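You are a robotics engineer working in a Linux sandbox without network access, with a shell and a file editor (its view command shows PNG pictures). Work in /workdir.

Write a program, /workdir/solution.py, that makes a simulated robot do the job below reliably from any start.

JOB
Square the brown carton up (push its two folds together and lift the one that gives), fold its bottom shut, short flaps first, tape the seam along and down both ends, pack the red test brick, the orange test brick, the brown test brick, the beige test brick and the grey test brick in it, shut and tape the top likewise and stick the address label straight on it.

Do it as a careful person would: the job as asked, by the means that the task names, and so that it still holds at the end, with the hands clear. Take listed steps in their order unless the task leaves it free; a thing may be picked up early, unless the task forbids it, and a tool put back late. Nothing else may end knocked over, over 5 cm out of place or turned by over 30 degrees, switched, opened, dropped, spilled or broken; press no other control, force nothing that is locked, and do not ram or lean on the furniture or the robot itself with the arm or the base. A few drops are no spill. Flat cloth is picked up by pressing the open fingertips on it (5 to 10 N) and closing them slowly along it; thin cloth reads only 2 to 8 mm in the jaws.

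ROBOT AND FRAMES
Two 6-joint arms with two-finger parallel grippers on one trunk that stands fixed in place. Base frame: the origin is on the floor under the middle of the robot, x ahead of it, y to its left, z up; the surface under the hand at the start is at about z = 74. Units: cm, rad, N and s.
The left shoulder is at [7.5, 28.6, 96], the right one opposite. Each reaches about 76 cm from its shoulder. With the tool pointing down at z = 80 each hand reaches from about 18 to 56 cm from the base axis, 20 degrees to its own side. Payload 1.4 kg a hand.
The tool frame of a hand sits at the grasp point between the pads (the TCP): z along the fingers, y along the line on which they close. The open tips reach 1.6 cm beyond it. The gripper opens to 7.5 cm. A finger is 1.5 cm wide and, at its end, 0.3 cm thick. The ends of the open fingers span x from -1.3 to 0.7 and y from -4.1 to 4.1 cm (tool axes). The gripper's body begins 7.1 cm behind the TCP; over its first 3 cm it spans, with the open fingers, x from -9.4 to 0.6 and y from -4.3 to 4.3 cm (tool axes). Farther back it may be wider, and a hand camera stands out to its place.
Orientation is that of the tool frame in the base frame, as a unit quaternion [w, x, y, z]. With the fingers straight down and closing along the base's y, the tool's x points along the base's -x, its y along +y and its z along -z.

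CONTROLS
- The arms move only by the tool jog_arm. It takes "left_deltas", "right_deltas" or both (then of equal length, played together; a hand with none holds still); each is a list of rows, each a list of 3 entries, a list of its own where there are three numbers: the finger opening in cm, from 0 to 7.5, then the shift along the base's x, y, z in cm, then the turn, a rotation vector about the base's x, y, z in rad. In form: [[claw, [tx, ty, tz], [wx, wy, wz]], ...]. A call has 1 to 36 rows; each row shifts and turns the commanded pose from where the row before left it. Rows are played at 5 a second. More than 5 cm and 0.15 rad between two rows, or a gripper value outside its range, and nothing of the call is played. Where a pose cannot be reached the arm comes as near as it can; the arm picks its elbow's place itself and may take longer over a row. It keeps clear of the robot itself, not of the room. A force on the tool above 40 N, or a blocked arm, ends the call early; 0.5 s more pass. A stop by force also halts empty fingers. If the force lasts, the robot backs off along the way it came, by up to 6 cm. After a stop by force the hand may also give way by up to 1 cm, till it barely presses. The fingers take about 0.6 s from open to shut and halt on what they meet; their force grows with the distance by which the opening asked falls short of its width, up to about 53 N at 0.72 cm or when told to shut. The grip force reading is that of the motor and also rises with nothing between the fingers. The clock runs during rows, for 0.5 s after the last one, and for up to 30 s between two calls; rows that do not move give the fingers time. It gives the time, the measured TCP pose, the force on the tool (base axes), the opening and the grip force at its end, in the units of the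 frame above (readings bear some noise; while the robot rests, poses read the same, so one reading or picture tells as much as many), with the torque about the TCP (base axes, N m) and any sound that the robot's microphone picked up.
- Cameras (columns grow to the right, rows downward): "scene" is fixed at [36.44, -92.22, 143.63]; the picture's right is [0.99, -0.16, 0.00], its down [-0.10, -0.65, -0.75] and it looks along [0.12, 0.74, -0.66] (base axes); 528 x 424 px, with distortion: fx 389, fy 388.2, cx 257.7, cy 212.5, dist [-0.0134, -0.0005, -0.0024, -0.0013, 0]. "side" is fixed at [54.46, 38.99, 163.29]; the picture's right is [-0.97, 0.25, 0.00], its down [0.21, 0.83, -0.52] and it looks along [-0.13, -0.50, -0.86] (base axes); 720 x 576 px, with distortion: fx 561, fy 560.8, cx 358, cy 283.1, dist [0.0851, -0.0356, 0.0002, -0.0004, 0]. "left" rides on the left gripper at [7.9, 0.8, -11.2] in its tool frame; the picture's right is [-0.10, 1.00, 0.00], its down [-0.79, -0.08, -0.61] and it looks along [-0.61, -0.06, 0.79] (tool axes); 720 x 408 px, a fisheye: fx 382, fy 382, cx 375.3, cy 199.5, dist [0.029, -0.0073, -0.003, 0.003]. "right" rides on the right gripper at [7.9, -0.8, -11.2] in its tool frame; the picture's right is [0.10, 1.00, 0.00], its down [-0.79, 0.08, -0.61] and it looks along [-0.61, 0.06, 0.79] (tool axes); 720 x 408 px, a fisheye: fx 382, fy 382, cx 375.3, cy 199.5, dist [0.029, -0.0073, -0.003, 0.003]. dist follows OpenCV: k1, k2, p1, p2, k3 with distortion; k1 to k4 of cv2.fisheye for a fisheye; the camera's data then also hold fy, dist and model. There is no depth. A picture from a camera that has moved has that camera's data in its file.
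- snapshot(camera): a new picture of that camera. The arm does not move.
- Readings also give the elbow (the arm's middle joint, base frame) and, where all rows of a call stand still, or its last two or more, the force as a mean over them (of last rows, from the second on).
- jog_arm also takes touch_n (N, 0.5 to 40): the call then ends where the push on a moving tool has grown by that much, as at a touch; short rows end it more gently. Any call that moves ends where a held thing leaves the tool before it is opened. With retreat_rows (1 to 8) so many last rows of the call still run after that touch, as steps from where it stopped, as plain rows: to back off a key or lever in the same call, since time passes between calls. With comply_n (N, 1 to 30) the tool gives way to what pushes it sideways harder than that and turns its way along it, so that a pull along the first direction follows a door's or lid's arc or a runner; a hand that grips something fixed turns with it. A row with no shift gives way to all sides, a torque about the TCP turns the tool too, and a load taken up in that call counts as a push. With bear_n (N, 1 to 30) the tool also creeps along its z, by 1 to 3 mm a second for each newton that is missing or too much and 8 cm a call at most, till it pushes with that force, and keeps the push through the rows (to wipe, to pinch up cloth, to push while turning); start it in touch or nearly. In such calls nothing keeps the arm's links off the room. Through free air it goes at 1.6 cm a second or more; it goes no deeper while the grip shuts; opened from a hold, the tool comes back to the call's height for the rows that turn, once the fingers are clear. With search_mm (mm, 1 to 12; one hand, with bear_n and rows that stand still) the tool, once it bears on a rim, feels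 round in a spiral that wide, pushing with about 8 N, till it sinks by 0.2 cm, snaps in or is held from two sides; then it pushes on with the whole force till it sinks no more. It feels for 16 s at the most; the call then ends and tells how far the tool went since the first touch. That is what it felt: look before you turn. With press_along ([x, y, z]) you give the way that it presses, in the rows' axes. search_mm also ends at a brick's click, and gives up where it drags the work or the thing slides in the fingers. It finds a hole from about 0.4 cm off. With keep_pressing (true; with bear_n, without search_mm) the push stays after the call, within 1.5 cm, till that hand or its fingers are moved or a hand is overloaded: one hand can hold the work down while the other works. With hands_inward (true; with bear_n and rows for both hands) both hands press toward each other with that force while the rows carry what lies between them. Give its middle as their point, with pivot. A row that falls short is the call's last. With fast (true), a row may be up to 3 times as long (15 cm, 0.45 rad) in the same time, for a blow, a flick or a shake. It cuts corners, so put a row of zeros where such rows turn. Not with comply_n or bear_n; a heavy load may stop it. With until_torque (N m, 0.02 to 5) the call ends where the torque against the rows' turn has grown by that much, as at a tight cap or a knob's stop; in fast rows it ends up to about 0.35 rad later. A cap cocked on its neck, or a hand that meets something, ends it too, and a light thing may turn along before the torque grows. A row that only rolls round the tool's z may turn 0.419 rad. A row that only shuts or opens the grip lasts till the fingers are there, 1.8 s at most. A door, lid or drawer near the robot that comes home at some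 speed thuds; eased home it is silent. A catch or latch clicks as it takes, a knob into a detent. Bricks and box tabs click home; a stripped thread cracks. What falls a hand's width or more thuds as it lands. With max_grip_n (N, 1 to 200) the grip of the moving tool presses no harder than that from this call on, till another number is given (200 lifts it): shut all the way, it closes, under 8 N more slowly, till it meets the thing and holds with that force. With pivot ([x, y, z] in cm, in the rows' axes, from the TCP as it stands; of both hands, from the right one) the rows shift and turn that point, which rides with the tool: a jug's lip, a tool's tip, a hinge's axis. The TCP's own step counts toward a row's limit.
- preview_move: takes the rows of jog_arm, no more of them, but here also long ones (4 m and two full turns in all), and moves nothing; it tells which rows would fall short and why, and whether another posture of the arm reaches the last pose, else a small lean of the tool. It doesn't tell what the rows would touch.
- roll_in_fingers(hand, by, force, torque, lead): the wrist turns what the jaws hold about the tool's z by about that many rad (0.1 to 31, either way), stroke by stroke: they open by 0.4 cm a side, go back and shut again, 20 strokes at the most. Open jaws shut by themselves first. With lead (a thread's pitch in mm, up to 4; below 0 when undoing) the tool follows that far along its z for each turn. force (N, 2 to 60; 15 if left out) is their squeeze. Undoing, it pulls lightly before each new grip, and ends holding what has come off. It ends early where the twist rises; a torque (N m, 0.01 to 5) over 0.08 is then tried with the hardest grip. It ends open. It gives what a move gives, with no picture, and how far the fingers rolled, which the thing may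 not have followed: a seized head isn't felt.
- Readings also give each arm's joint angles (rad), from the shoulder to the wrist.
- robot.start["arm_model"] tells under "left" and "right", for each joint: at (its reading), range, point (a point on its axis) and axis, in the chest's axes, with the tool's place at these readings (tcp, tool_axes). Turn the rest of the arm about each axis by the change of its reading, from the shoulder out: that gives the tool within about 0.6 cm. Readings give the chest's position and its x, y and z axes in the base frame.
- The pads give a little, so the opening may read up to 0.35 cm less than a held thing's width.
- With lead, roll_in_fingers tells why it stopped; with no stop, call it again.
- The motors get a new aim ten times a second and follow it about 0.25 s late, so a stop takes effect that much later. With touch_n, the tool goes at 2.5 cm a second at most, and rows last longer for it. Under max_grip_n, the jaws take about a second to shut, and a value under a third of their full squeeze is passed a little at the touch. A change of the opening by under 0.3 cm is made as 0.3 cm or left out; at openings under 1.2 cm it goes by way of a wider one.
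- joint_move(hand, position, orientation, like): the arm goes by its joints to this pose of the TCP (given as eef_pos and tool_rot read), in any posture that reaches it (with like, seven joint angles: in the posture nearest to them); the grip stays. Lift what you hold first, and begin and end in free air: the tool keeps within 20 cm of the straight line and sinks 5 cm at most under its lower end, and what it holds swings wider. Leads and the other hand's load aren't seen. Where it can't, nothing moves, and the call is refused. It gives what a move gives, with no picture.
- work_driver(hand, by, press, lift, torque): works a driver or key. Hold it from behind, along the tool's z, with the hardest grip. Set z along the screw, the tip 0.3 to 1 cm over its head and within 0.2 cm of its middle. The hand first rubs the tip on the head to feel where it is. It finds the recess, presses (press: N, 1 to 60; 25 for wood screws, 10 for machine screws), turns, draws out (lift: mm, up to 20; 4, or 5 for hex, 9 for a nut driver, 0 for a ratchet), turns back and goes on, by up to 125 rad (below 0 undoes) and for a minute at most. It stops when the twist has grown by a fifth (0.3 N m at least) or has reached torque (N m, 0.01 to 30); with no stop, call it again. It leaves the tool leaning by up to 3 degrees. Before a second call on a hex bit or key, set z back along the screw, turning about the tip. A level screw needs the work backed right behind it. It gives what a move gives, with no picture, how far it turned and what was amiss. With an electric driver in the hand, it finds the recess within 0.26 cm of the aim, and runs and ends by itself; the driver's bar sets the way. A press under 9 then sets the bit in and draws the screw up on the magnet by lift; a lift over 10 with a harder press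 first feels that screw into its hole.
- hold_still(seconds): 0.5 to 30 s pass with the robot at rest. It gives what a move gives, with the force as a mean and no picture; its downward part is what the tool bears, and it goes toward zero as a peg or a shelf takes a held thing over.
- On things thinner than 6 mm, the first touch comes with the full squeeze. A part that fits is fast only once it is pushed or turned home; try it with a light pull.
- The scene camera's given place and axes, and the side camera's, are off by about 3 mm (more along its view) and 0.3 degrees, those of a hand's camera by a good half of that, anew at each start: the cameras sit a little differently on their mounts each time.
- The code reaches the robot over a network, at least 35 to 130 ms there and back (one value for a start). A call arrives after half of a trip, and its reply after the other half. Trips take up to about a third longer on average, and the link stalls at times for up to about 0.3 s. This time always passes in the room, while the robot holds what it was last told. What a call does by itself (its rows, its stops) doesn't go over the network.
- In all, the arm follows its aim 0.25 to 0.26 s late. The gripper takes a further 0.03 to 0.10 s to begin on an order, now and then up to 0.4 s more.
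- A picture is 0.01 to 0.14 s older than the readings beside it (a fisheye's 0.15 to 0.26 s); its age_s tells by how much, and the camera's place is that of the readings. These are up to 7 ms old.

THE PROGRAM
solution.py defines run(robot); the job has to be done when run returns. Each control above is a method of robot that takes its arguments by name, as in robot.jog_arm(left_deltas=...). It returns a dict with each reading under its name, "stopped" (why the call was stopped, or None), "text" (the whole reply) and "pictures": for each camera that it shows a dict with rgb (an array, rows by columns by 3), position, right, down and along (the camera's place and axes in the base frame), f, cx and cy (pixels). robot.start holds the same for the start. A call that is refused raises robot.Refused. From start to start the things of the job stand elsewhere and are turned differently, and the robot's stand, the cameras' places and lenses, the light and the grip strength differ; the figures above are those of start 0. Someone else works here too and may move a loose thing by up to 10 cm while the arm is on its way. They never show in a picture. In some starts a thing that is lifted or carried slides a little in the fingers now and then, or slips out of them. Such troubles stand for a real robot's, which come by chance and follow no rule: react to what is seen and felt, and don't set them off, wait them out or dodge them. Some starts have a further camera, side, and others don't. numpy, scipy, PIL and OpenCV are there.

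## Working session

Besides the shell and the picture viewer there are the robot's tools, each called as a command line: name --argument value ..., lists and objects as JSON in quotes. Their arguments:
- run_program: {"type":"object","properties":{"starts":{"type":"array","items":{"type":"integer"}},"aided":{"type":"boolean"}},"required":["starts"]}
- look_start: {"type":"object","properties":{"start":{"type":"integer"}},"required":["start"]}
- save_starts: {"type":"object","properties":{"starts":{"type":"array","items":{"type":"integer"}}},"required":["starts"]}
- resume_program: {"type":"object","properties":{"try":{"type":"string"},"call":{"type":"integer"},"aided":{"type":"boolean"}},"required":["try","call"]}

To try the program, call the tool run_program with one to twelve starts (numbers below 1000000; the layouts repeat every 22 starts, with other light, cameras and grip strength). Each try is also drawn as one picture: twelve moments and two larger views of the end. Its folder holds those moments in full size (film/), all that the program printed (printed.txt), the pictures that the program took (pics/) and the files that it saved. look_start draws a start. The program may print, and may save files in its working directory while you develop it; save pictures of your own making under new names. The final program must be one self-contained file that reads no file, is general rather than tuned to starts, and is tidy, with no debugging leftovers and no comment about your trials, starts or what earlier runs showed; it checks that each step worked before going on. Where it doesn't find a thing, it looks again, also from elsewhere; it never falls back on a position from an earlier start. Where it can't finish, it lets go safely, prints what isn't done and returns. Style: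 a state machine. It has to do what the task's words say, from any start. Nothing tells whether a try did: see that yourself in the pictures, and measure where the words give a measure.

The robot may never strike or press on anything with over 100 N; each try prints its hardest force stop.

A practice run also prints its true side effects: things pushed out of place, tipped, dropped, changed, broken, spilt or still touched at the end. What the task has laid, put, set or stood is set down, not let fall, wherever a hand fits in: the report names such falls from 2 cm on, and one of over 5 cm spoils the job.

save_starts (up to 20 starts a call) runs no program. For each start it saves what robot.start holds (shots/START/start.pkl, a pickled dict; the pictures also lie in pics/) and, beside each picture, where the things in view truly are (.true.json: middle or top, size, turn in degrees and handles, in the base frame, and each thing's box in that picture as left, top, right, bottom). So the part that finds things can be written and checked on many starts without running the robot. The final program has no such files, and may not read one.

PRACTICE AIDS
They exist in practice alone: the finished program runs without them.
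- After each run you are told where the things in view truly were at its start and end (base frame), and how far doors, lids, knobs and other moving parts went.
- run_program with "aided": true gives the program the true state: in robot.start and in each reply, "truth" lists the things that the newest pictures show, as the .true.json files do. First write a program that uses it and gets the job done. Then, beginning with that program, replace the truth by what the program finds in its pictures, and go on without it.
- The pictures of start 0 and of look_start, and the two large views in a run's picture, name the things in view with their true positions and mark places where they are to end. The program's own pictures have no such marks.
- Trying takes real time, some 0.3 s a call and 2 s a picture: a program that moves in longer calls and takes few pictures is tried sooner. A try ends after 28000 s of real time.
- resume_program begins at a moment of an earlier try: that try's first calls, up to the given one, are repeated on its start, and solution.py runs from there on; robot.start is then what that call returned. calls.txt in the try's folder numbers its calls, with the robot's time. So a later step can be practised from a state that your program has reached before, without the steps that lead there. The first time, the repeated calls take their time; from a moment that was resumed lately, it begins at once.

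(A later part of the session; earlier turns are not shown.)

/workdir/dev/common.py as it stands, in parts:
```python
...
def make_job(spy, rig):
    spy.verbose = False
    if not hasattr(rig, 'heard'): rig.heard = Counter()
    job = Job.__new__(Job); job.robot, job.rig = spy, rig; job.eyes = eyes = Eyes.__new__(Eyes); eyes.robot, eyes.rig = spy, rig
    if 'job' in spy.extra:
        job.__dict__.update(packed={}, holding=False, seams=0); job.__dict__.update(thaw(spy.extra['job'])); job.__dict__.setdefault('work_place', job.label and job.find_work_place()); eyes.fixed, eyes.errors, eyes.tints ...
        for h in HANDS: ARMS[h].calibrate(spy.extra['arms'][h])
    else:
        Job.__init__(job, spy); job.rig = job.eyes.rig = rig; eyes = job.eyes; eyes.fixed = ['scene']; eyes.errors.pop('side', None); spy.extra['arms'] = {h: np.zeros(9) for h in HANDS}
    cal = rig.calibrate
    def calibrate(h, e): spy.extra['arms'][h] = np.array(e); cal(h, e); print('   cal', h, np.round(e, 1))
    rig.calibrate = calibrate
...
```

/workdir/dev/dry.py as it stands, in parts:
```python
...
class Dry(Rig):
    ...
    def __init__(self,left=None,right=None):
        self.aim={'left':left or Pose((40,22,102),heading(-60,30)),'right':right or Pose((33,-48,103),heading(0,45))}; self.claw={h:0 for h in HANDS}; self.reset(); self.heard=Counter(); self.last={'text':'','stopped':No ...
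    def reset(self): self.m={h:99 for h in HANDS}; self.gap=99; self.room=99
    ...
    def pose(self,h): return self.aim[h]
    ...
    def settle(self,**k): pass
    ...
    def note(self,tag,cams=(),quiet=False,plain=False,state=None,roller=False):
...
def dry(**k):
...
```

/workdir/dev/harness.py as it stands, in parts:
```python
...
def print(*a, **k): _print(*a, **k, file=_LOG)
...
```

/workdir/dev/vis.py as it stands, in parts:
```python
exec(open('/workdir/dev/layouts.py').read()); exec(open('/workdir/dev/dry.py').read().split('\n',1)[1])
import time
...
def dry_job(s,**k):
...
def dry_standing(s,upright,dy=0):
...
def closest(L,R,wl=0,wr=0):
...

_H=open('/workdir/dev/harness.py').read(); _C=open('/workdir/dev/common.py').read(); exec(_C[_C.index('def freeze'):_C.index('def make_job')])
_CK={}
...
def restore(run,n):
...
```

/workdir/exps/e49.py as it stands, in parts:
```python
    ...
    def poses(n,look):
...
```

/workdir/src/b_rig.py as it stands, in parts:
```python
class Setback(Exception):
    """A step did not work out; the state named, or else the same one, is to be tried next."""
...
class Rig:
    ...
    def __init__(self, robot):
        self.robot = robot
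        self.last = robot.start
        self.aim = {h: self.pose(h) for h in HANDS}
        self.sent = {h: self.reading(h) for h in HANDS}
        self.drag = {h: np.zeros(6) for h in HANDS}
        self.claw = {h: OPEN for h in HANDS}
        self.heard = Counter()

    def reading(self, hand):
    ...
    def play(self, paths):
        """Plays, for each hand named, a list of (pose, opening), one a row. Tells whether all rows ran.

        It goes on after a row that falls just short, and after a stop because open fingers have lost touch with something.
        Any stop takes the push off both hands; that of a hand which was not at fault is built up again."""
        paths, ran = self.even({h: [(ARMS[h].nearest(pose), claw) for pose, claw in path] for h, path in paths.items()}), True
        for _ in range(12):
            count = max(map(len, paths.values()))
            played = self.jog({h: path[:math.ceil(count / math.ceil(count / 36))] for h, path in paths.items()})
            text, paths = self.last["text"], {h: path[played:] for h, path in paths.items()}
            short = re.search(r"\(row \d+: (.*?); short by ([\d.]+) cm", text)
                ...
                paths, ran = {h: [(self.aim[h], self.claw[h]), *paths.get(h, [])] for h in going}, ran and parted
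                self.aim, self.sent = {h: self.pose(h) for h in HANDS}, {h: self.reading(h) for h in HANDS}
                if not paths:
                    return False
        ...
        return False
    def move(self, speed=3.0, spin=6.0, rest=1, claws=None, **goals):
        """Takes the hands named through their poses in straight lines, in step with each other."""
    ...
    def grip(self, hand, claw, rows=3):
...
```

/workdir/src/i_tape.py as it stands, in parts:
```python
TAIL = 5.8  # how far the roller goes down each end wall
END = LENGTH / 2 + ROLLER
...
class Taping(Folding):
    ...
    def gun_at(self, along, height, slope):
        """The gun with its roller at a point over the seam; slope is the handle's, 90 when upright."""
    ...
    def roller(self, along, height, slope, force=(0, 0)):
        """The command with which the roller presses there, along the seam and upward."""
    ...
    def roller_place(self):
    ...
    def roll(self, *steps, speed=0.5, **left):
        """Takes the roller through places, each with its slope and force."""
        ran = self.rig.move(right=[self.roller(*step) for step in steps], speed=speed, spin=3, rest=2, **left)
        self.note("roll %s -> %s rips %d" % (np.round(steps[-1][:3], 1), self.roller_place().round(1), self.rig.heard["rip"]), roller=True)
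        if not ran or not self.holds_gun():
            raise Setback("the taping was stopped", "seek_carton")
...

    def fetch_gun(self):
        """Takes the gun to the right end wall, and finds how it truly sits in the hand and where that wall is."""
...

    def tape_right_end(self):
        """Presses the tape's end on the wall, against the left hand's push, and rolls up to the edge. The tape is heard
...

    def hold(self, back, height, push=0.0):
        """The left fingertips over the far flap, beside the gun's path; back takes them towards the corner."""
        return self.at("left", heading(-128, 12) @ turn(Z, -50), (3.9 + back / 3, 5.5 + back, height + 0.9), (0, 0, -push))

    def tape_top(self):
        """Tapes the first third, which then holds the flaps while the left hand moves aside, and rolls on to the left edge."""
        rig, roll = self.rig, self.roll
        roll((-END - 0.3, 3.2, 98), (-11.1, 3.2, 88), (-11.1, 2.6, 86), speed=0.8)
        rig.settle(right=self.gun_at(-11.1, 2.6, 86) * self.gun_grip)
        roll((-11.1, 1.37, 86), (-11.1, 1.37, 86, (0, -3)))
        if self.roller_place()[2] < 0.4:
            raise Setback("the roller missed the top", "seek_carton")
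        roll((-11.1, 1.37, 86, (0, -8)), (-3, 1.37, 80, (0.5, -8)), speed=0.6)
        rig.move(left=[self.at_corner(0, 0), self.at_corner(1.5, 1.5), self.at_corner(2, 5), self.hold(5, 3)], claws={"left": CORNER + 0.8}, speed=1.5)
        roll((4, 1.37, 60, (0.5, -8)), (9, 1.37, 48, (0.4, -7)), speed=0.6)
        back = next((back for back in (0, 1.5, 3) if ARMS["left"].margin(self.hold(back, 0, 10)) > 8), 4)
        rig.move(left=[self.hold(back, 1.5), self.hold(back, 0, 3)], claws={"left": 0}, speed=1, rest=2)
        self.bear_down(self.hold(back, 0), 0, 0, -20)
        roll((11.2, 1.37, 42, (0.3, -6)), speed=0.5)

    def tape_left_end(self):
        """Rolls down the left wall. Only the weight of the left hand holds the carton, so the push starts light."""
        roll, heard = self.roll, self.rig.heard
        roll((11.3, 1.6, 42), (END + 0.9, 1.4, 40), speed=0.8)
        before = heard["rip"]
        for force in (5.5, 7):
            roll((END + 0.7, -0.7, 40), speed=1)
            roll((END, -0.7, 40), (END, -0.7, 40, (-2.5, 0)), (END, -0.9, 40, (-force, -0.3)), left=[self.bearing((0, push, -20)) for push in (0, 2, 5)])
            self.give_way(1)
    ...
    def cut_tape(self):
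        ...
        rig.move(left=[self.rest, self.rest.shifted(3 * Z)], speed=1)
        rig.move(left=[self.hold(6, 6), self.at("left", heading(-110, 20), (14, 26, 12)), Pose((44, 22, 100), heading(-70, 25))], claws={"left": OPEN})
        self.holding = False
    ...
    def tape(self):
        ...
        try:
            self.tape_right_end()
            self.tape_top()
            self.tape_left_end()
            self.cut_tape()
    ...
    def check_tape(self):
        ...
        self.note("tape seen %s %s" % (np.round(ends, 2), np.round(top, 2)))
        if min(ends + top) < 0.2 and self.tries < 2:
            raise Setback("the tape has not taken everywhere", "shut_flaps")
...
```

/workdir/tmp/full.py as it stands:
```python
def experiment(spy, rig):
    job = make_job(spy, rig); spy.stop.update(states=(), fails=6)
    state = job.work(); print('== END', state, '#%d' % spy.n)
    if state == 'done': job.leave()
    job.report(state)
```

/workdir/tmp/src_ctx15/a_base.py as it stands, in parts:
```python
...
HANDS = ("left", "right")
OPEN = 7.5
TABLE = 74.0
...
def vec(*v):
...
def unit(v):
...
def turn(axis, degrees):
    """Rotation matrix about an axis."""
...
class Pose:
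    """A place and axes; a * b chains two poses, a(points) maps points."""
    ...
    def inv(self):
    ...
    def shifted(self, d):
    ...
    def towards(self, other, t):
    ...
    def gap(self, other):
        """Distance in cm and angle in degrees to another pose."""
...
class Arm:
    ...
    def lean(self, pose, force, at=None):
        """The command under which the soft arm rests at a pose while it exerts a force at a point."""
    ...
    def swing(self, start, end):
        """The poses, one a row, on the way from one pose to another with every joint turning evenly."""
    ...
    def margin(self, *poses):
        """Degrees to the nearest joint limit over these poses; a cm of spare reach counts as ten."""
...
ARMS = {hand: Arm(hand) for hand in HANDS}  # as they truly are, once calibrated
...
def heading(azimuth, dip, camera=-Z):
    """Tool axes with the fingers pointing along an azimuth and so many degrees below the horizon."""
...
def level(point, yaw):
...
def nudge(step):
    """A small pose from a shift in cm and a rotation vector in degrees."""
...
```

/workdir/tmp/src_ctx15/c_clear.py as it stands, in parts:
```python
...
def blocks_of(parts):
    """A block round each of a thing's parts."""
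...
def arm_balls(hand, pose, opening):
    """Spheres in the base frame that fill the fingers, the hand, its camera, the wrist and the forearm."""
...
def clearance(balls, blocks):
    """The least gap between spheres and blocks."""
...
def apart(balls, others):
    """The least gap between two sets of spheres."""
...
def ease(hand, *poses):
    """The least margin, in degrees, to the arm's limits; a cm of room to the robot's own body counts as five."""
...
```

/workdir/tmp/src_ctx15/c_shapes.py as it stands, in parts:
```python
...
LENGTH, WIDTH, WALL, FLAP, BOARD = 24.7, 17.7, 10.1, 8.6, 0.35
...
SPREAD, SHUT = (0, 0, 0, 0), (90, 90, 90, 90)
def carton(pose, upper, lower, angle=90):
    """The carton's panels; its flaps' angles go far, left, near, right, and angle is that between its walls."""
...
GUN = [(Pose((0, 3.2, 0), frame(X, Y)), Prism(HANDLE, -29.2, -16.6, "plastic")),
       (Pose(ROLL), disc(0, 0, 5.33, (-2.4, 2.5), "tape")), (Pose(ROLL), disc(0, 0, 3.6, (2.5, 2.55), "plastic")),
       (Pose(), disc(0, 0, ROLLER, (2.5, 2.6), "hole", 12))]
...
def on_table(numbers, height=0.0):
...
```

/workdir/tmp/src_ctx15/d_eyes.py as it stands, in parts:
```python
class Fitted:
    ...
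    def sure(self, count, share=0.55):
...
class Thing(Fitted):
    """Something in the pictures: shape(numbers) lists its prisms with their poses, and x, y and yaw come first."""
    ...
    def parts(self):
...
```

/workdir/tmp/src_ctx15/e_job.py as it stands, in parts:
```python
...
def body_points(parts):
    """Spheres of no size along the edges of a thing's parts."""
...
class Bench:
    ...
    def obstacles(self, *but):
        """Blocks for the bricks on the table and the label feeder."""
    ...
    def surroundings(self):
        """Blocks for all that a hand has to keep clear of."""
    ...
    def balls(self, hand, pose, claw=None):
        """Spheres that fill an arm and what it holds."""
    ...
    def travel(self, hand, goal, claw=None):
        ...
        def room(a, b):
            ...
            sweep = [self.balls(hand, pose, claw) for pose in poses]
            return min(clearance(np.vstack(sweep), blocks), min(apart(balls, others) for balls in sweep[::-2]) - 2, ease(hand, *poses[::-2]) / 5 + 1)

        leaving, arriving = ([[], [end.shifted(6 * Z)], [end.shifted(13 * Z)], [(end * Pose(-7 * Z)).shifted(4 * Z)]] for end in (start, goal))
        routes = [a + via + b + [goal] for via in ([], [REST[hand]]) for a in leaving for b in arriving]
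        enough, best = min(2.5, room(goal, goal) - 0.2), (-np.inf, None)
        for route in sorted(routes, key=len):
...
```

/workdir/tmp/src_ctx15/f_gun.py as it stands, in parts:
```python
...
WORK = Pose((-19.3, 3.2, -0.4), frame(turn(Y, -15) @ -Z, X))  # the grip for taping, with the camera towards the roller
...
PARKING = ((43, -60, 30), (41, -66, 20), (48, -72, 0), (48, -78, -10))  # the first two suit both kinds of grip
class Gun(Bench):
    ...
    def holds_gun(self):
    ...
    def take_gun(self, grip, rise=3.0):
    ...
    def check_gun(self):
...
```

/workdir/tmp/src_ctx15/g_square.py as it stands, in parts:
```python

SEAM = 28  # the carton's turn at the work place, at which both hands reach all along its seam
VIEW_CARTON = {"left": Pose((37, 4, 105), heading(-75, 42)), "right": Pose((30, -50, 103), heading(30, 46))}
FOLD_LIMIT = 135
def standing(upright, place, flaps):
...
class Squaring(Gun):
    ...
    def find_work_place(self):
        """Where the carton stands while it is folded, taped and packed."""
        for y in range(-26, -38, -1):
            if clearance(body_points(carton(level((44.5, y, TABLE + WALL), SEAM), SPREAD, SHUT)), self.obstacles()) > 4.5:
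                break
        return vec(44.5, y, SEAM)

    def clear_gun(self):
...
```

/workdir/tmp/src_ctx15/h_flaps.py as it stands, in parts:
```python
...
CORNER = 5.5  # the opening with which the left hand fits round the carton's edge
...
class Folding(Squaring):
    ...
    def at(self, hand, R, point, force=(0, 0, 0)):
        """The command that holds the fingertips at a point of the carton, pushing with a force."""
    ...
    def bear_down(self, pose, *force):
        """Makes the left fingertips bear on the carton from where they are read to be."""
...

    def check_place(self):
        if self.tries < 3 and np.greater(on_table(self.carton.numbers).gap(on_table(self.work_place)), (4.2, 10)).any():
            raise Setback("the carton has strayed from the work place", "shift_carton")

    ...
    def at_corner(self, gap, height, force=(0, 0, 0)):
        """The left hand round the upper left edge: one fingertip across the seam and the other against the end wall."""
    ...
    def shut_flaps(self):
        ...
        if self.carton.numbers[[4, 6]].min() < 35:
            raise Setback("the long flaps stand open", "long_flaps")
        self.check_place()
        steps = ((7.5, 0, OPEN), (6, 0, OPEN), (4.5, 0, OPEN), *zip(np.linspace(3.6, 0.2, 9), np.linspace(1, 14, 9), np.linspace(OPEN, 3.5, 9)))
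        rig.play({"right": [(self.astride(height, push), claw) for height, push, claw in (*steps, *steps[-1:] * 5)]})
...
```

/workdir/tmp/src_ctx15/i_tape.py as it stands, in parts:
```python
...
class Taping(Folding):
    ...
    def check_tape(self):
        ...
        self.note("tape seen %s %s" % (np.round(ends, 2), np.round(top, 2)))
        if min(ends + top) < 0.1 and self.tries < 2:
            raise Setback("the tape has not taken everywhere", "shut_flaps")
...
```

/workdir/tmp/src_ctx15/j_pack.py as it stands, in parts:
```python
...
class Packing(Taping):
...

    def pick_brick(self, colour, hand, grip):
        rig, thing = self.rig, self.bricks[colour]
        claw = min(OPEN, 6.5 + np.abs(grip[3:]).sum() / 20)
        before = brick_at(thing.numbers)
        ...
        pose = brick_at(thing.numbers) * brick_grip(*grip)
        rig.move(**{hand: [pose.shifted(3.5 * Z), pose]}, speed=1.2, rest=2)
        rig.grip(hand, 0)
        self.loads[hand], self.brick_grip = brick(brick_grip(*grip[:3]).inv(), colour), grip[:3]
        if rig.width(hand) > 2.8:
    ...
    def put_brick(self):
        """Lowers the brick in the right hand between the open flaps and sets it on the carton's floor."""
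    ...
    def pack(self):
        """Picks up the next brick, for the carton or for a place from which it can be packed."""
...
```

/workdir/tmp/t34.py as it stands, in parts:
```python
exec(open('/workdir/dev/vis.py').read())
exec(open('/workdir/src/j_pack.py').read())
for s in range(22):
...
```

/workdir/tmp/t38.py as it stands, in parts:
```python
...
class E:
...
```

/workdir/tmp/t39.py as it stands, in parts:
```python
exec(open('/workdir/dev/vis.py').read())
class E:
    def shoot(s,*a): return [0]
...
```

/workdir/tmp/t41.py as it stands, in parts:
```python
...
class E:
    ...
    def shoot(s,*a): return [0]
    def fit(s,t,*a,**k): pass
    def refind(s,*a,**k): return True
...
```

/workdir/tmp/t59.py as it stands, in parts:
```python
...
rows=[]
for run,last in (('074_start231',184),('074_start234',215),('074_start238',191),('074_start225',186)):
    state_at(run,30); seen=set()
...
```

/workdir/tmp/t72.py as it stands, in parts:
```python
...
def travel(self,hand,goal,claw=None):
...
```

```bash
cd /workdir && cp -r src tmp/src_ctx16 && python3 - <<'EOF'
import re
def sub(path, old, new, count=1):
    s=open(path).read(); assert s.count(old)>=1, (path, old); open(path,'w').write(s.replace(old,new,count))
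# --- rig
sub('src/b_rig.py','''        self.heard = Counter()
''','''        self.heard, self.stops = Counter(), 0
''')
sub('src/b_rig.py','''            count = max(map(len, paths.values()))
            played''','''            count, idle = max(map(len, paths.values())), {h: self.reading(h) for h in HANDS if h not in paths}
            played''')
sub('src/b_rig.py','''                self.aim, self.sent = {h: self.pose(h) for h in HANDS}, {h: self.reading(h) for h in HANDS}
''','''                self.aim, self.sent = {h: self.pose(h) for h in HANDS}, {h: idle.get(h) or self.reading(h) for h in HANDS}
                self.stops += 1
''')
# --- work place
sub('src/g_square.py','''SEAM = 28  # the carton's turn at the work place, at which both hands reach all along its seam
''','')
sub('src/g_square.py','''        """Where the carton stands while it is folded, taped and packed."""
        for y in range(-26, -38, -1):
            if clearance(body_points(carton(level((44.5, y, TABLE + WALL), SEAM), SPREAD, SHUT)), self.obstacles()) > 4.5:
                break
        return vec(44.5, y, SEAM)
''','''        """Where the carton stands while it is folded, taped and packed: turned so that both hands reach all along its seam."""
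        for place in np.linspace((43.5, -26, 33), (41.5, -38, 25), 13):
            if clearance(body_points(carton(on_table(place, WALL), SPREAD, SHUT)), self.obstacles()) > 4.5:
                break
        return place
''')
sub('src/h_flaps.py','''    def check_place(self):
        if self.tries < 3 and np.greater(on_table(self.carton.numbers).gap(on_table(self.work_place)), (4.2, 10)).any():
''','''    def check_place(self, distance=4.5, angle=11):
        if self.tries < 3 and np.greater(on_table(self.carton.numbers).gap(on_table(self.work_place)), (distance, angle)).any():
''')
sub('src/h_flaps.py','''            raise Setback("the long flaps stand open", "long_flaps")
        self.check_place()
''','''            raise Setback("the long flaps stand open", "long_flaps")
        self.check_place(2.5, 4)
''')
# --- taping
sub('src/i_tape.py','''        ran = self.rig.move(right=[self.roller(*step) for step in steps], speed=speed, spin=3, rest=2, **left)
''','''        stops = self.rig.stops
        ran = self.rig.move(right=[self.roller(*step) for step in steps], speed=speed, spin=3, rest=2, **left)
''')
sub('src/i_tape.py','''        if not ran or not self.holds_gun():''','''        if not ran or self.rig.stops > stops or not self.holds_gun():''')
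s=open('src/i_tape.py').read()
a,b=s.index('    def fetch_gun(self):'),s.index('    def tape_right_end(self):')
s=s[:a]+'''    def sight_gun(self, *place):
        """Holds the roller in free air at a place, and finds how the gun truly sits in the hand and where the carton is."""
        rig, before = self.rig, self.box
        rig.settle(right=self.gun_at(*place) * self.gun_grip)
        gun = Thing(partial(held_gun, rig.pose("right"), self.gun_grip), np.zeros(6), (0.8, 0.7, 0.5, 2, 4, 2))
        shots = self.eyes.shoot("scene", *HANDS)
        self.eyes.fit([gun], shots, (2.0, 1.5, 1.0, 0.6, 0.4), others=self.carton.parts())
        if not self.eyes.refind(self.carton, shots, 40, gun.parts(), unfold=False) or np.greater(before.gap(self.box), (3, 8)).any():
            raise Setback("the carton was not where it had been", "seek_carton")
        self.eyes.fit([gun, self.carton], shots, (0.5, 0.3), loose=3)
        self.note("gun fit %s %d/%d" % (gun.numbers, gun.matched, gun.seen))
        if gun.sure(30):
            self.gun_grip = self.gun_grip * nudge(gun.numbers).inv()

    def fetch_gun(self):
        if not self.gun_grip:
            self.take_gun(WORK)
        self.travel("right", self.roller(-END - 5, 2, 95))
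        self.check_gun()
        self.sight_gun(-END - 5, 2, 95)

'''+s[b:]
a,b=s.index('    def hold(self, back'),s.index('    def tape_left_end(self):')
s=s[:a]+'''    def hold(self, back, height, push=0.0):
        """The left fingertips over the far flap, beside the gun's path; back takes them towards the corner."""
        return self.at("left", heading(-128, 12) @ turn(Z, -50), (5 + back / 5, 5.5 + back, height + 0.9), (0, 0, -push))

    def tape_first_third(self):
        """Tapes so much of the top that the flaps stay shut, and moves the left hand out of the gun's way."""
        rig, roll = self.rig, self.roll
        roll((-END - 0.3, 3.2, 98), (-11.1, 3.2, 88), (-11.1, 2.6, 86), speed=0.8)
        rig.settle(right=self.gun_at(-11.1, 2.6, 86) * self.gun_grip)
        roll((-11.1, 1.37, 86), (-11.1, 1.37, 86, (0, -3)))
        if self.roller_place()[2] < 0.4:
            raise Setback("the roller missed the top", "seek_carton")
        roll((-11.1, 1.37, 86, (0, -8)), (-2, 1.37, 78, (0.5, -8)), speed=0.6)
        back = next((back for back in (0, 1.5) if ARMS["left"].margin(self.hold(back, 0)) > 15), 3)
        rig.move(left=[self.at_corner(0, 0), self.at_corner(1.5, 1.5), self.at_corner(2, 6)], claws={"left": CORNER + 0.8}, speed=1.5, rest=0)
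        rig.move(left=[self.hold(5, 5), self.hold(back, 2.5)], claws={"left": 0}, speed=1.5, rest=2)
        rig.settle(left=self.hold(back, 2.5))
        rig.move(left=self.hold(back, 0, 3), speed=0.8, rest=2)
        self.bear_down(self.hold(back, 0), 0, 0, -20)

    def tape_top(self):
        """Lifts the roller, sets it on the seam afresh and rolls on to the left edge."""
        self.roll((-2, 1.37, 78), (-2.5, 2.8, 78), speed=1)
        self.sight_gun(-2.5, 2.8, 78)
        self.roll((-3.5, 2.6, 78), (-3.5, 1.37, 78), (-3.5, 1.37, 78, (0, -8)), speed=0.8)
        self.roll((4, 1.37, 60, (0.5, -8)), (9, 1.37, 48, (0.4, -7)), (11.4, 1.37, 42, (0.3, -6)), speed=0.6)

'''+s[b:]
s=s.replace('''            self.tape_right_end()
            self.tape_top()''','''            self.tape_right_end()
            self.tape_first_third()
            self.tape_top()''')
s=s.replace('''        roll((11.3, 1.6, 42), (END + 0.9, 1.4, 40), speed=0.8)
''','''        roll((11.4, 1.8, 42), (END + 1.2, 1.6, 40), speed=0.8)
        self.sight_gun(END + 1.2, 1.6, 40)
''')
s=s.replace('if min(ends + top) < 0.2 and','if min(ends + top) < 0.1 and')
open('src/i_tape.py','w').write(s)
# --- tilted grips
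sub('src/j_pack.py','''        rig.move(**{hand: [pose.shifted(3.5 * Z), pose]}, speed=1.2, rest=2)
        rig.grip(hand, 0)
''','''        if abs(pose.R[2, 1]) < 0.2:
            rig.move(**{hand: [pose.shifted(3.5 * Z), pose]}, speed=1.2, rest=2)
        else:
            self.scoop(hand, pose)
        rig.grip(hand, 0)
''')
sub('src/j_pack.py','''    def pick_brick(self, colour, hand, grip):''','''    def scoop(self, hand, pose):
        """With tilted jaws, the lower fingertip slides up to the brick on the table, so that the upper one gets well behind it."""
        rise = pose.R[2, 1]
        across = unit(pose.R[:, 1] * (rise, rise, 0))
        low = ARMS[hand].lean(pose.shifted((2.5 * abs(rise) - 1.3) * Z), -2 * Z)
        self.rig.move(**{hand: [pose.shifted(height * Z - 0.6 * across) for height in (3.5, 1.3)]}, speed=1.2, rest=0)
        self.rig.move(**{hand: [low.shifted(-0.6 * across), low.shifted(1.0 * across)]}, speed=0.4, rest=2)

    def pick_brick(self, colour, hand, grip):''')
sub('src/j_pack.py','''        claw = min(OPEN, 6.5 + np.abs(grip[3:]).sum() / 20)''','''        claw = min(OPEN, 6.5 + np.abs(grip[3:]).sum() / 16)''')
sub('dev/common.py',"    if not hasattr(rig, 'heard'): rig.heard = Counter()\n","    if not hasattr(rig, 'heard'): rig.heard = Counter()\n")
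sub('dev/dry.py',"self.heard=Counter();","self.heard=Counter(); self.stops=0;")
EOF
grep -n SEAM src/*.py; grep -n "def on_table" -A4 src/*.py; cat dev/lib.py | head; python3 tmp/t41.py 2>&1 | cut -c1-1500
```

```text
src/c_shapes.py:131:def on_table(numbers, height=0.0):
src/c_shapes.py-132-    return level((*numbers[:2], TABLE + height), numbers[2])
src/c_shapes.py-133-
src/c_shapes.py-134-
src/c_shapes.py-135-def flat_shape(numbers):
import sys,pickle,glob,json
sys.path.insert(0,'/workdir/dev')
for _f in sorted(glob.glob('/workdir/src/*.py')): exec(open(_f).read())
np.set_printoptions(precision=2, suppress=True, linewidth=200)
def scatter(x,y,c=None,title='',size=(300,400)):
    H,W=size; im=np.full((H,W,3),255,np.uint8); x=np.array(x); y=np.array(y)
    x0,x1,y0,y1=min(x.min(),0),max(x.max(),0),min(y.min(),0),max(y.max(),0)
    f=lambda a,b:(int(15+(a-x0)/(x1-x0+1e-9)*(W-30)),int(H-15-(b-y0)/(y1-y0+1e-9)*(H-40)))
    cv2.line(im,f(x0,0),f(x1,0),(180,180,180)); cv2.line(im,f(0,y0),f(0,y1),(180,180,180))
    for i in range(len(x)): cv2.circle(im,f(x[i],y[i]),2,(0,0,220) if c is not None and c[i] else (200,0,0),-1)
4 0 both 30/9/7|right o 99/45/4|left ov 25/34/2|inspect 29/6/4|pinched 49/11/20|follow  70/25/12|follow  72/43/12|far 72 32/99/9|astride 35/12/9|corner  34/99/5|held [- 34/9/8|gun fit 99/9/17|roll [- 99/18/17|roll [- 35/11/17|roll [- 99/11/17|roll [- 99/11/17|roll [- 35/12/17|roll [- 99/19/17|roll [- 99/33/17|roll [- 99/34/16|roll [- 25/52/14|gun fit 99/99/99|roll [- 99/51/22|roll [1 99/34/9|roll [1 99/24/8|gun fit 99/99/99|roll [1 99/25/8|roll [1 31/20/8|roll [1 99/20/10|roll [1 99/22/10|roll [1 31/29/8|roll [1 25/31/5|roll [1 99/39/28|rips H( 99/99/99|squeeze 30/0/11|travel right 1.2 via 1 56/3/11|inspect 43/3/17|shifted 99/99/99|squeeze 42/12/19|lifted 42/17/18|lowered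 43/21/18|way -1 -12 2 29 10 42/22/20|pinched 99/9/17|stood 99/13/13|inspect 43/9/12
5 0 both 30/5/7|right o 99/45/5|left ov 29/34/2|inspect 30/6/4|pinched 49/10/20|follow  60/17/12|follow  61/38/12|far 72 40/99/9|astride 36/10/9|corner  34/99/5|held [- 35/9/8|gun fit 99/9/13|roll [- 99/13/13|roll [- 35/7/13|roll [- 99/7/13|roll [- 99/7/13|roll [- 35/8/13|roll [- 99/15/13|roll [- 99/25/13|roll [- 99/27/13|roll [- 13/41/12|gun fit 99/99/99|roll [- 99/39/23|roll [1 99/34/11|roll [1 99/23/11|gun fit 99/99/99|roll [1 99/23/10|roll [1 20/19/10|roll [1 99/19/11|roll [1 99/21/11|roll [1 19/25/9|roll [1 12/25/6|roll [1 99/38/34|rips H( 99/99/99|squeeze 30/-13/8|travel right 1.2 via 1 62/-10/9|inspect 43/3/13|shifted 99/99/99|squeeze 49/9/16|lifted 48/14/18|lowered 49/17/18|way 1 12 1 22 9 43/22/20|pinched 99/11/31|stood 99/9/24|inspect 43/5/25
4 1 both 30/10/7|right o 99/59/5|left ov 10/35/2|inspect 12/9/4|pinched 49/14/20|bridged 99/3/11|started 37/99/7|follow  39/-9/4|follow  43/43/9|far 72 21/99/9|astride 24/32/9|corner  34/99/4|held [- 35/9/8|gun fit 99/9/19|roll [- 99/17/19|roll [- 35/11/19|roll [- 99/11/19|roll [- 99/11/19|roll [- 35/12/19|roll [- 99/19/19|roll [- 99/32/19|roll [- 99/33/17|roll [- 26/35/14|gun fit 99/99/99|roll [- 99/36/22|roll [1 99/21/9|roll [1 99/24/7|gun fit 99/99/99|roll [1 99/26/7|roll [1 31/22/7|roll [1 99/18/10|roll [1 99/15/10|roll [1 31/15/8|roll [1 25/17/5|roll [1 99/24/26|rips H( 99/99/99|travel right 0.3 via 0 99/9/28|squeeze 28/11/11|travel right 1.5 via 1 46/15/12|inspect 40/3/18|shifted 99/99/99
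5 1 both 30/9/8|right o 99/58/5|left ov 20/40/2|inspect 21/9/4|pinched 49/13/20|bridged 99/3/11|started 45/99/7|follow  47/-12/4|follow  51/44/9|far 72 30/99/9|astride 33/29/9|corner  34/99/4|held [- 35/9/8|gun fit 99/9/16|roll [- 99/13/16|roll [- 36/7/15|roll [- 99/7/15|roll [- 99/7/15|roll [- 36/8/15|roll [- 99/15/15|roll [- 99/25/15|roll [- 99/27/15|roll [- 24/36/13|gun fit 99/99/99|roll [- 99/37/24|roll [1 99/16/11|roll [1 99/17/10|gun fit 99/99/99|roll [1 99/18/9|roll [1 28/15/10|roll [1 99/9/11|roll [1 99/7/12|roll [1 27/8/9|roll [1 24/9/5|roll [1 99/19/32|rips H( 99/99/99|travel right 0.8 via 0 99/19/33|squeeze 30/-3/8|travel right 1.2 via 1 55/0/9|inspect 43/3/14|shifted 99/99/99
```

```bash
cd /workdir && grep -h "out of reach\|refused" runs/074_start23[148]/log.txt | sed -E 's/ +/ /g' | cut -c1-330 | head -14; cat > tmp/t76.py <<'EOF'
__name__='x'
exec(open('/workdir/tmp/t60.py').read())
for up in (False,True):
    j,r=dry_standing(4,up); j.gun_grip=WORK; j.rest=j.hold(0,0)
    for sl in (45,58):
        R=j.roller(END+.7,-TAIL,sl); G=j.gun_at(END+.7,-TAIL,sl); pts=body_points([(G*a,b) for a,b in GUN])
        path=[j.rest,j.rest.shifted(3*Z),j.hold(6,6),j.at("left", heading(-110, 20), (14, 26, 12)), Pose((44, 22, 100), heading(-70, 25))]
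        print(up,sl,[(closest(a.towards(b,t),R,0,2),'%.1f'%apart(arm_balls('left',a.towards(b,t),7.5),pts)) for a,b in zip(path,path[1:]) for t in (0,.5)])
EOF
python3 tmp/t76.py
```

```text
#185 t445 jog r p[ 34.9 -2.9 108.2] F[-3. -8. -1.] w2.18 right hand out of reach, approached as far as the arm can: row 2 (row 2: the arm would meet the other arm; short by 0.8 cm and 0.0 rad) // the left forearm leant on something, up to 9 N
#255 t618 jog l p[ 46.7 -18.2 94. ] F[-12. 9. 3.] w0.00 | r p[ 35. -4.4 101.4] F[-1. -4. -5.] w2.18 right hand out of reach, approached as far as the arm can: row 7 (row 7: the arm would meet the other arm; short by 1.0 cm and 0.017 rad)
#256 t619 jog r p[ 34.9 -4.2 101. ] F[-1. -4. -7.] w2.18 right hand out of reach, approached as far as the arm can: row 3 (row 3: the arm would meet the other arm; short by 1.2 cm and 0.0 rad)
#321 t783 jog r p[ 36.4 -3.3 106.1] F[-4. -3. 4.] w2.18 right hand out of reach, approached as far as the arm can: row 5 (row 5: the arm would meet the other arm; short by 0.4 cm and 0.0 rad) // the left forearm leant on something, up to 7 N
#322 t784 jog r p[ 36.4 -3.3 106.1] F[-2. -2. 3.] w2.18 right hand out of reach, approached as far as the arm can: row 1 (row 1: the arm would meet the other arm; short by 1.3 cm and 0.105 rad) // the left forearm leant on something, up to 6 N
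#410 t1010 jog l p[ 46.9 -19.3 93.8] F[ 3. -2. 4.] w0.00 | r p[ 34.1 -4.7 101.5] F[-1. -5. -4.] w2.18 right hand out of reach, approached as far as the arm can: row 4 (row 4: the arm would meet the other arm; short by 0.5 cm and 0.0 rad)
#411 t1011 jog r p[ 34.1 -4.6 101. ] F[-1. -4. -3.] w2.18 right hand out of reach, approached as far as the arm can: row 2 (row 2: the arm would meet the other arm; short by 1.2 cm and 0.0 rad)
#216 t496 jog r p[ 32. -2. 107.5] F[3. 1. 0.] w2.18 right hand out of reach, approached as far as the arm can: row 3 (row 3: the arm would meet the other arm; short by 0.3 cm and 0.0 rad)
#217 t497 jog r p[ 31.8 -1.9 106.9] F[ 1. -7. -7.] w2.18 right hand out of reach, approached as far as the arm can: row 2 (row 2: the arm would meet the other arm; short by 0.6 cm and 0.0 rad)
#218 t498 jog l p[ 44.6 -17.7 94.8] F[ 0. 0. 14.] w2.40 left hand out of reach, approached as far as the arm can: row 1 (row 1: the arm would meet the other arm; short by 2.6 cm and 0.07 rad)
#219 t499 jog l p[ 44.6 -17.7 94.8] F[ 0. 1. 14.] w2.39 left hand out of reach, approached as far as the arm can: row 1 (row 1: the arm would meet the other arm; short by 3.0 cm and 0.052 rad)
#192 t467 jog r p[ 33.1 -2.2 109.2] F[ -2. -12. -8.] w2.19 right hand out of reach, approached as far as the arm can: row 9 (row 9: the arm would meet the other arm; short by 0.6 cm and 0.0 rad) // the left forearm leant on something, up to 5 N
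#263 t652 jog r p[ 33.1 -2.5 108.5] F[-1. -7. -6.] w2.19 right hand out of reach, approached as far as the arm can: row 8 (row 8: the arm would meet the other arm; short by 0.3 cm and 0.0 rad) // heard: rip
#325 t811 jog r p[ 35.3 -4.9 108.6] F[ 1. -3. 3.] w2.19 right hand out of reach, approached as far as the arm can: row 8 (row 8: the arm would meet the other arm; short by 0.5 cm and 0.017 rad) // heard: rip
False 45 [('8.2 fore-fin', '2.6'), ('8.5 fore-fin', '2.6'), ('8.9 fore-fin', '2.8'), ('9.8 cam-fin', '2.0'), ('8.4 body-fin', '1.2'), ('8.8 body-fin', '4.2'), ('11.0 fin-fin', '8.4'), ('18.0 fin-fin', '14.4')]
False 58 [('9.3 fore-fin', '1.4'), ('9.2 fore-fin', '1.2'), ('9.1 fore-fin', '1.2'), ('8.7 body-fin', '0.6'), ('7.7 body-fin', '1.9'), ('8.7 fin-fin', '4.6'), ('11.4 fin-fin', '8.8'), ('19.8 fin-fin', '16.8')]
True 45 [('8.6 fore-fin', '2.6'), ('9.0 fore-fin', '2.6'), ('9.1 fore-fin', '2.8'), ('9.5 cam-fin', '2.0'), ('8.3 body-fin', '1.2'), ('8.7 body-fin', '4.2'), ('10.9 fin-fin', '8.4'), ('17.8 fin-fin', '14.4')]
True 58 [('8.8 fore-fin', '1.4'), ('8.8 fore-fin', '1.2'), ('8.8 fore-fin', '1.2'), ('8.4 body-fin', '0.6'), ('7.4 body-fin', '1.9'), ('8.4 fin-fin', '4.6'), ('11.0 fin-fin', '8.8'), ('18.8 fin-fin', '16.2')]
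```

```bash
cd /workdir && python3 - <<'EOF'
s=open('src/i_tape.py').read()
s=s.replace('''Pose((44, 22, 100), heading(-70, 25))], claws={"left": OPEN})''','''Pose((44, 22, 100), heading(-70, 25))])''')
open('src/i_tape.py','w').write(s)
EOF
(python3 tmp/t39.py 0 1 2 3 4 5 6 7 8 9 10 > tmp/o1.txt 2>&1 &) ; python3 tmp/t39.py 11 12 13 14 15 16 17 18 19 20 21 > tmp/o2.txt 2>&1; sleep 3; cat tmp/o1.txt tmp/o2.txt | sed -E 's/ +/ /g' | cut -c1-220; python3 tmp/t38.py 4 5 | cut -c1-150
```

```text
Traceback (most recent call last):
 File "/workdir/tmp/t39.py", line 8, in <module>
 t=time.time(); j.fetch_label(); j.stick_label(); j.rub_label()
 ~~~~~~~~~~~~~^^
 File "<string>", line 70, in fetch_label
 File "<string>", line 77, in find_held_label
AttributeError: 'E' object has no attribute 'fixed'
Traceback (most recent call last):
 File "/workdir/tmp/t39.py", line 8, in <module>
 t=time.time(); j.fetch_label(); j.stick_label(); j.rub_label()
 ~~~~~~~~~~~~~^^
 File "<string>", line 70, in fetch_label
 File "<string>", line 77, in find_held_label
AttributeError: 'E' object has no attribute 'fixed'
4 rows 1377 cpu 8 pass orange left (1, -15, 0, 0, 0) 0.80 to [ 41.   0. 180.] 1.00 99/9/49
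   travel right 0.3 via 2 99/99/99
   travel right 0.3 via 2 99/99/99
5 rows 1191 cpu 9 pass orange left (1, -30, 0, 0, 0) 0.80 to [ 41.   0. 160.] 1.00 99/9/52
   pass beige left (1, -15, 0, 0, 0) 0.90 to [ 41.   0. 160.] 1.00 99/9/52
   pass grey right (-1, 30, -2.2, 0, 0) 0.65 to [ 41.   0. 300.] 1.00 99/9/54
```

```bash
cd /workdir && sed -i 's/^class E:/class E:\n    fixed=[]/' tmp/t39.py && (python3 tmp/t39.py 0 1 2 3 4 5 6 7 8 9 10 > tmp/o1.txt 2>&1 &) ; python3 tmp/t39.py 11 12 13 14 15 16 17 18 19 20 21 > tmp/o2.txt 2>&1; sleep 3; cat tmp/o1.txt tmp/o2.txt | sed -E 's/ +/ /g' | cut -c1-170
cat > tmp/t77.py <<'EOF'
exec(open('/workdir/dev/vis.py').read())
j=restore('074_start231',539); j.rig.sent=j.rig.aim
def glide(claws=None,**g):
    stops=[j.rig.aim['right'],*g['right']]; print(len(stops))
    for a,b in zip(stops,stops[1:]):
        for p in ARMS['right'].swing(a,b):
            B=j.balls('right',p); d=[(clearance(B,[x]),i) for i,x in enumerate(j.surroundings())]; print('  ',p.p.round(1),'%.1f %d'%min(d),'carton %.1f'%clearance(B,blocks_of(j.carton.parts())))
    raise SystemExit
j.rig.glide=glide; j.put_brick()
EOF
python3 tmp/t77.py; grep "^#54[01]" runs/074_start231/log.txt
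```

```text
Traceback (most recent call last):
 File "/workdir/tmp/t39.py", line 9, in <module>
 t=time.time(); j.fetch_label(); j.stick_label(); j.rub_label()
 ~~~~~~~~~~~^^
 File "<string>", line 125, in rub_label
 File "<string>", line 214, in inspect
AttributeError: 'E' object has no attribute 'errors'
Traceback (most recent call last):
 File "/workdir/tmp/t39.py", line 9, in <module>
 t=time.time(); j.fetch_label(); j.stick_label(); j.rub_label()
 ~~~~~~~~~~~^^
 File "<string>", line 125, in rub_label
 File "<string>", line 214, in inspect
AttributeError: 'E' object has no attribute 'errors'
   note travel right 1.6 via 1
3
   [47.8  5.1 87.9] 4.6 12 carton 4.6
   [47.3  4.8 94.3] 7.1 12 carton 7.1
   [48.7  1.7 95.2] 6.1 12 carton 6.1
   [49.7 -1.5 96. ] 5.5 12 carton 5.5
   [50.3 -4.8 96.7] 4.4 12 carton 4.4
   [50.7 -8.1 97.3] 2.5 12 carton 2.5
   [ 50.7 -11.4  97.8] 1.7 12 carton 1.7
   [ 50.5 -14.6  98.2] 1.8 12 carton 1.8
   [ 49.9 -17.8  98.5] 2.3 12 carton 2.3
   [ 49.  -20.8  98.7] 3.0 12 carton 3.0
   [ 47.9 -23.8  98.7] 3.9 12 carton 3.9
   [ 46.6 -26.5  98.7] 5.6 12 carton 5.6
```

```bash
cd /workdir && python3 - <<'EOF'
s=open('src/e_job.py').read()
s=s.replace("ease(hand, *poses[::-2]) / 5 + 1)","0.8 * ease(hand, *poses[::-2]) + 1)")
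s=s.replace("enough, best = min(2.5, room(goal, goal) - 0.2)","enough, best = min(3.2 if self.loads[hand] else 2.5, room(goal, goal) - 0.2)")
open('src/e_job.py','w').write(s)
EOF
python3 tmp/t77.py; sed -i 's/^    fixed=\[\]/    fixed=[]; errors={}/' tmp/t39.py && (python3 tmp/t39.py 0 1 2 3 4 5 6 7 8 9 10 > tmp/o1.txt 2>&1 &) ; python3 tmp/t39.py 11 12 13 14 15 16 17 18 19 20 21 > tmp/o2.txt 2>&1; sleep 3; cat tmp/o1.txt tmp/o2.txt | sed -E 's/ +/ /g' | cut -c1-170;  python3 tmp/t38.py 4 5 11 | cut -c1-150
```

```text
   note travel right 3.4 via 2
4
   [47.8  5.1 87.9] 4.6 12 carton 4.6
   [47.3  4.8 94.3] 7.1 12 carton 7.1
   [48.5  1.6 95.7] 6.5 12 carton 6.5
   [49.5 -1.6 97.1] 6.3 12 carton 6.3
   [50.1 -4.9 98.3] 4.8 12 carton 4.8
   [50.4 -8.2 99.5] 3.8 12 carton 3.8
   [ 50.4 -11.4 100.6] 4.3 12 carton 4.3
   [ 50.2 -14.7 101.6] 5.3 12 carton 5.3
   [ 49.6 -17.8 102.5] 6.2 12 carton 6.2
   [ 48.8 -20.8 103.4] 7.4 15 carton 7.4
   [ 47.8 -23.8 104.1] 8.7 15 carton 8.7
   [ 46.6 -26.5 104.7] 10.1 15 carton 10.1
   [ 46.8 -26.5 102.7] 8.4 12 carton 8.4
   [ 46.8 -26.5 100.7] 6.8 12 carton 6.8
   [ 46.6 -26.5  98.7] 5.6 12 carton 5.6
0 [59. -6. -1.] cpu 1 label way [ -1 -20 0 0] 1.80 99/99/99 | opened 43/13/4 | left of 43/99/4
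1 [64. 18. 0.] cpu 2 label way [1 0 0 0] 2.00 99/99/99 | opened 27/13/4 | left of 27/99/4
2 [61. 6. 19.] cpu 1 label way [ 1 -10 0 0] 1.90 99/99/99 | opened 22/13/4 | left of 22/99/4
3 [ 67. 6. -22.] cpu 2 label way [1 0 0 0] 2.00 99/99/99 | opened 27/13/4 | left of 27/99/4
4 [58. 13. 0.] cpu 2 label way [1 0 0 0] 2.00 99/99/99 | opened 27/13/4 | left of 27/99/4
5 [64. -2. 0.] cpu 1 label way [1 0 0 0] 2.00 99/99/99 | opened 27/14/4 | left of 27/99/4
6 [69. -0. 39.] cpu 1 label way [ -1 -40 0 0] 1.40 99/99/99 | opened 31/13/3 | left of 32/99/4 | inspect 3/9/9
7 [ 62. 12. -18.] cpu 2 label way [1 0 0 0] 2.00 99/99/99 | opened 27/13/4 | left of 27/99/4
8 [58. 13. 0.] cpu 2 label way [1 0 0 0] 2.00 99/99/99 | opened 27/13/4 | left of 27/99/4
9 [58. 13. 0.] cpu 2 label way [1 0 0 0] 2.00 99/99/99 | opened 27/13/4 | left of 27/99/4
10 [64. 13. 0.] cpu 2 label way [1 0 0 0] 2.00 99/99/99 | opened 27/13/4 | left of 27/99/4
11 [ 71. 6. -25.] cpu 2 label way [1 0 0 0] 2.00 99/99/99 | opened 27/13/4 | left of 27/99/4
12 [55. 2. 7.] cpu 1 label way [1 0 0 0] 2.00 99/99/99 | opened 27/13/4 | left of 27/99/4
13 [ 68. 4. -10.] cpu 2 label way [1 0 0 0] 2.00 99/99/99 | opened 27/13/4 | left of 27/99/4
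14 [ 66. 11. -30.] cpu 2 label way [1 0 0 0] 2.00 99/99/99 | opened 27/13/4 | left of 27/99/4
15 [55. 8. 6.] cpu 2 label way [1 0 0 0] 2.00 99/99/99 | opened 27/13/4 | left of 27/99/4
16 [ 54. 1. -21.] cpu 2 label way [ -1 -20 0 0] 1.78 99/99/99 | opened 43/13/4 | left of 43/99/4
17 [66. 13. 6.] cpu 2 label way [1 0 0 0] 2.00 99/99/99 | opened 27/13/4 | left of 27/99/4
18 [63. 17. -8.] cpu 2 label way [1 0 0 0] 2.00 99/99/99 | opened 27/13/4 | left of 27/99/4
19 [67. -1. 10.] cpu 2 label way [ -1 -20 0 0] 1.80 99/99/99 | opened 43/13/4 | left of 43/99/4
20 [62. 21. 13.] cpu 2 label way [1 0 0 0] 2.00 99/99/99 | opened 27/13/4 | left of 27/99/4
21 [ 56. 26. -20.] cpu 2 label way [ -1 -10 0 0] 1.90 99/99/99 | opened 37/13/4 | left of 37/99/4
4 rows 1375 cpu 8 pass orange left (1, -15, 0, 0, 0) 0.80 to [ 41.   0. 180.] 1.00 99/9/49
   picked  13/2/24 ROOM-2
   travel right 0.3 via 2 99/99/99
   travel right 0.3 via 2 99/99/99
5 rows 1207 cpu 7 pass orange left (1, -30, 0, 0, 0) 0.80 to [ 41.   0. 160.] 1.00 99/9/52
   pack orange (1, -18, 2.0, 0) row 0 1.00 2/99/36 ROOM1
   pass beige left (1, -15, 0, 0, 0) 0.90 to [ 41.   0. 160.] 1.00 99/9/52
   pass grey right (-1, 30, -2.2, 0, 0) 0.65 to [ 41.   0. 300.] 1.00 99/9/54
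11 rows 1488 cpu 10 picked  13/2/32 ROOM-1
   held [0 99/2/33
   pack orange (1, -18, 2.0, 0) row 0 1.00 2/99/35 ROOM1
   pass brown left (1, -30, 0, 0, 0) 0.80 to [ 41.   0. 140.] 1.00 99/9/49
   travel right 0.3 via 2 99/99/99
   pass grey left (-1, -45, 0, 0, 16) 0.34 to [ 41.   0. 340.] 1.00 99/9/53
   travel left 0.8 via 0 99/99/99
   travel right 0.3 via 2 99/99/99
```

```bash
cd /workdir && dev/x < <(sed 's/fails=6/fails=10/' tmp/full.py) && cat > tmp/t78.py <<'EOF'
exec(open('/workdir/tmp/t38.py').read().split('for s in')[0])
s=4
j,r=dry_job(s,**VIEW_CARTON); j.upright=True; j.gun.numbers=vec(*PARKING[1]); j.carton=standing(True,j.work_place,SPREAD); j.eyes=E(); r.width=lambda h:4.1
g=r.glide
def glide(claws=None,**k):
    if r.out and r.out[-1].startswith('travel right 0.3') and 'right' in k:
        stops=[r.aim['right'],*k['right']]; print(len(stops), r.out[-2]); r.out.append('x')
        for a,b in zip(stops,stops[1:]):
            for p in ARMS['right'].swing(a,b)[::2]:
                B=j.balls('right',p,claws['right']); d=[(clearance(B,[x]),i) for i,x in enumerate(j.surroundings())]; print('  ',p.p.round(1),'%.1f %d'%min(d),'ease %.1f'%ease('right',p),'%.1f'%apart(B,j.balls('left',r.aim['left'])))
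        raise SystemExit
    return g(claws,**k)
r.glide=glide
for k in range(14): getattr(j,j.pack())()
EOF
python3 tmp/t78.py
```

```text
built e73
4 picked  13/7/28 ROOM-2
   [38.9  1.2 83.9] 3.8 2 ease 8.0 28.9
   [39.   1.3 89.1] 8.2 9 ease 8.0 28.5
   [38.6  0.9 94.4] 7.7 9 ease 8.0 29.3
   [39.4 -0.6 94.9] 5.6 9 ease 11.5 30.9
   [40.6 -3.4 96. ] 1.7 9 ease 10.9 34.3
   [41.5 -6.1 97. ] 0.4 9 ease 10.2 36.8
   [42.  -8.7 98. ] 1.4 9 ease 9.6 39.2
   [ 42.3 -11.   99. ] 2.6 12 ease 9.0 41.8
   [ 42.4 -13.2 100. ] 3.7 12 ease 8.3 44.7
   [ 42.4 -15.1 101.1] 4.7 12 ease 7.7 47.9
   [ 42.4 -16.7 102.2] 5.4 12 ease 7.1 49.1
   [ 42.5 -18.3 103.4] 6.4 12 ease 6.5 50.1
   [ 42.6 -19.7 104.7] 7.7 12 ease 5.8 51.0
   [ 42.9 -21.1 106.1] 9.3 12 ease 5.2 51.9
   [ 43.3 -22.5 107.6] 10.9 12 ease 4.6 52.6
   [ 43.7 -24.  109.1] 12.8 12 ease 3.9 53.1
   [ 44.1 -25.7 110.7] 15.1 12 ease 3.3 53.4
   [ 44.9 -26.7 109.5] 14.7 12 ease 7.0 53.4
   [ 45.3 -26.8 105.3] 11.2 9 ease 15.0 53.4
   [ 45.  -26.7 100.9] 7.5 9 ease 23.1 53.4
```

```bash
cd /workdir && python3 - <<'EOF'
s=open('src/e_job.py').read()
s=s.replace("leaving, arriving = ([[], [end.shifted(6 * Z)], [end.shifted(13 * Z)], [(end * Pose(-7 * Z)).shifted(4 * Z)]] for end in (start, goal))",
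"""leaving, arriving = ([[], *([end.shifted(rise * Z)] for rise in (6, 13, 20)), [(end * Pose(-7 * Z)).shifted(4 * Z)]] for end in (start, goal))""")
open('src/e_job.py','w').write(s)
EOF
python3 tmp/t38.py 4 11 | cut -c1-150; dev/x < <(sed 's/fails=6/fails=10/' tmp/full.py)
```

```text
4 rows 1348 cpu 8 held [0 99/2/28
   pass orange left (1, -15, 0, 0, 0) 0.80 to [ 41.   0. 180.] 1.00 99/9/49
   pack orange (1, -18, 2.0, 0) row 0 1.00 2/99/33 ROOM1
   picked  13/2/24 ROOM-2
11 rows 1472 cpu 11 picked  13/2/32 ROOM-1
   held [0 99/2/32
   pack orange (1, -18, 2.0, 0) row 0 1.00 2/99/35 ROOM1
   pass brown left (1, -30, 0, 0, 0) 0.80 to [ 41.   0. 140.] 1.00 99/9/49
   held [0 99/2/28
   pack beige (1, 4, -2.4, 0) row 1 1.00 2/99/37 ROOM1
   pass grey left (-1, -45, 0, 0, 16) 0.34 to [ 41.   0. 340.] 1.00 99/9/53
   travel left 0.8 via 0 99/99/99
built e74
```

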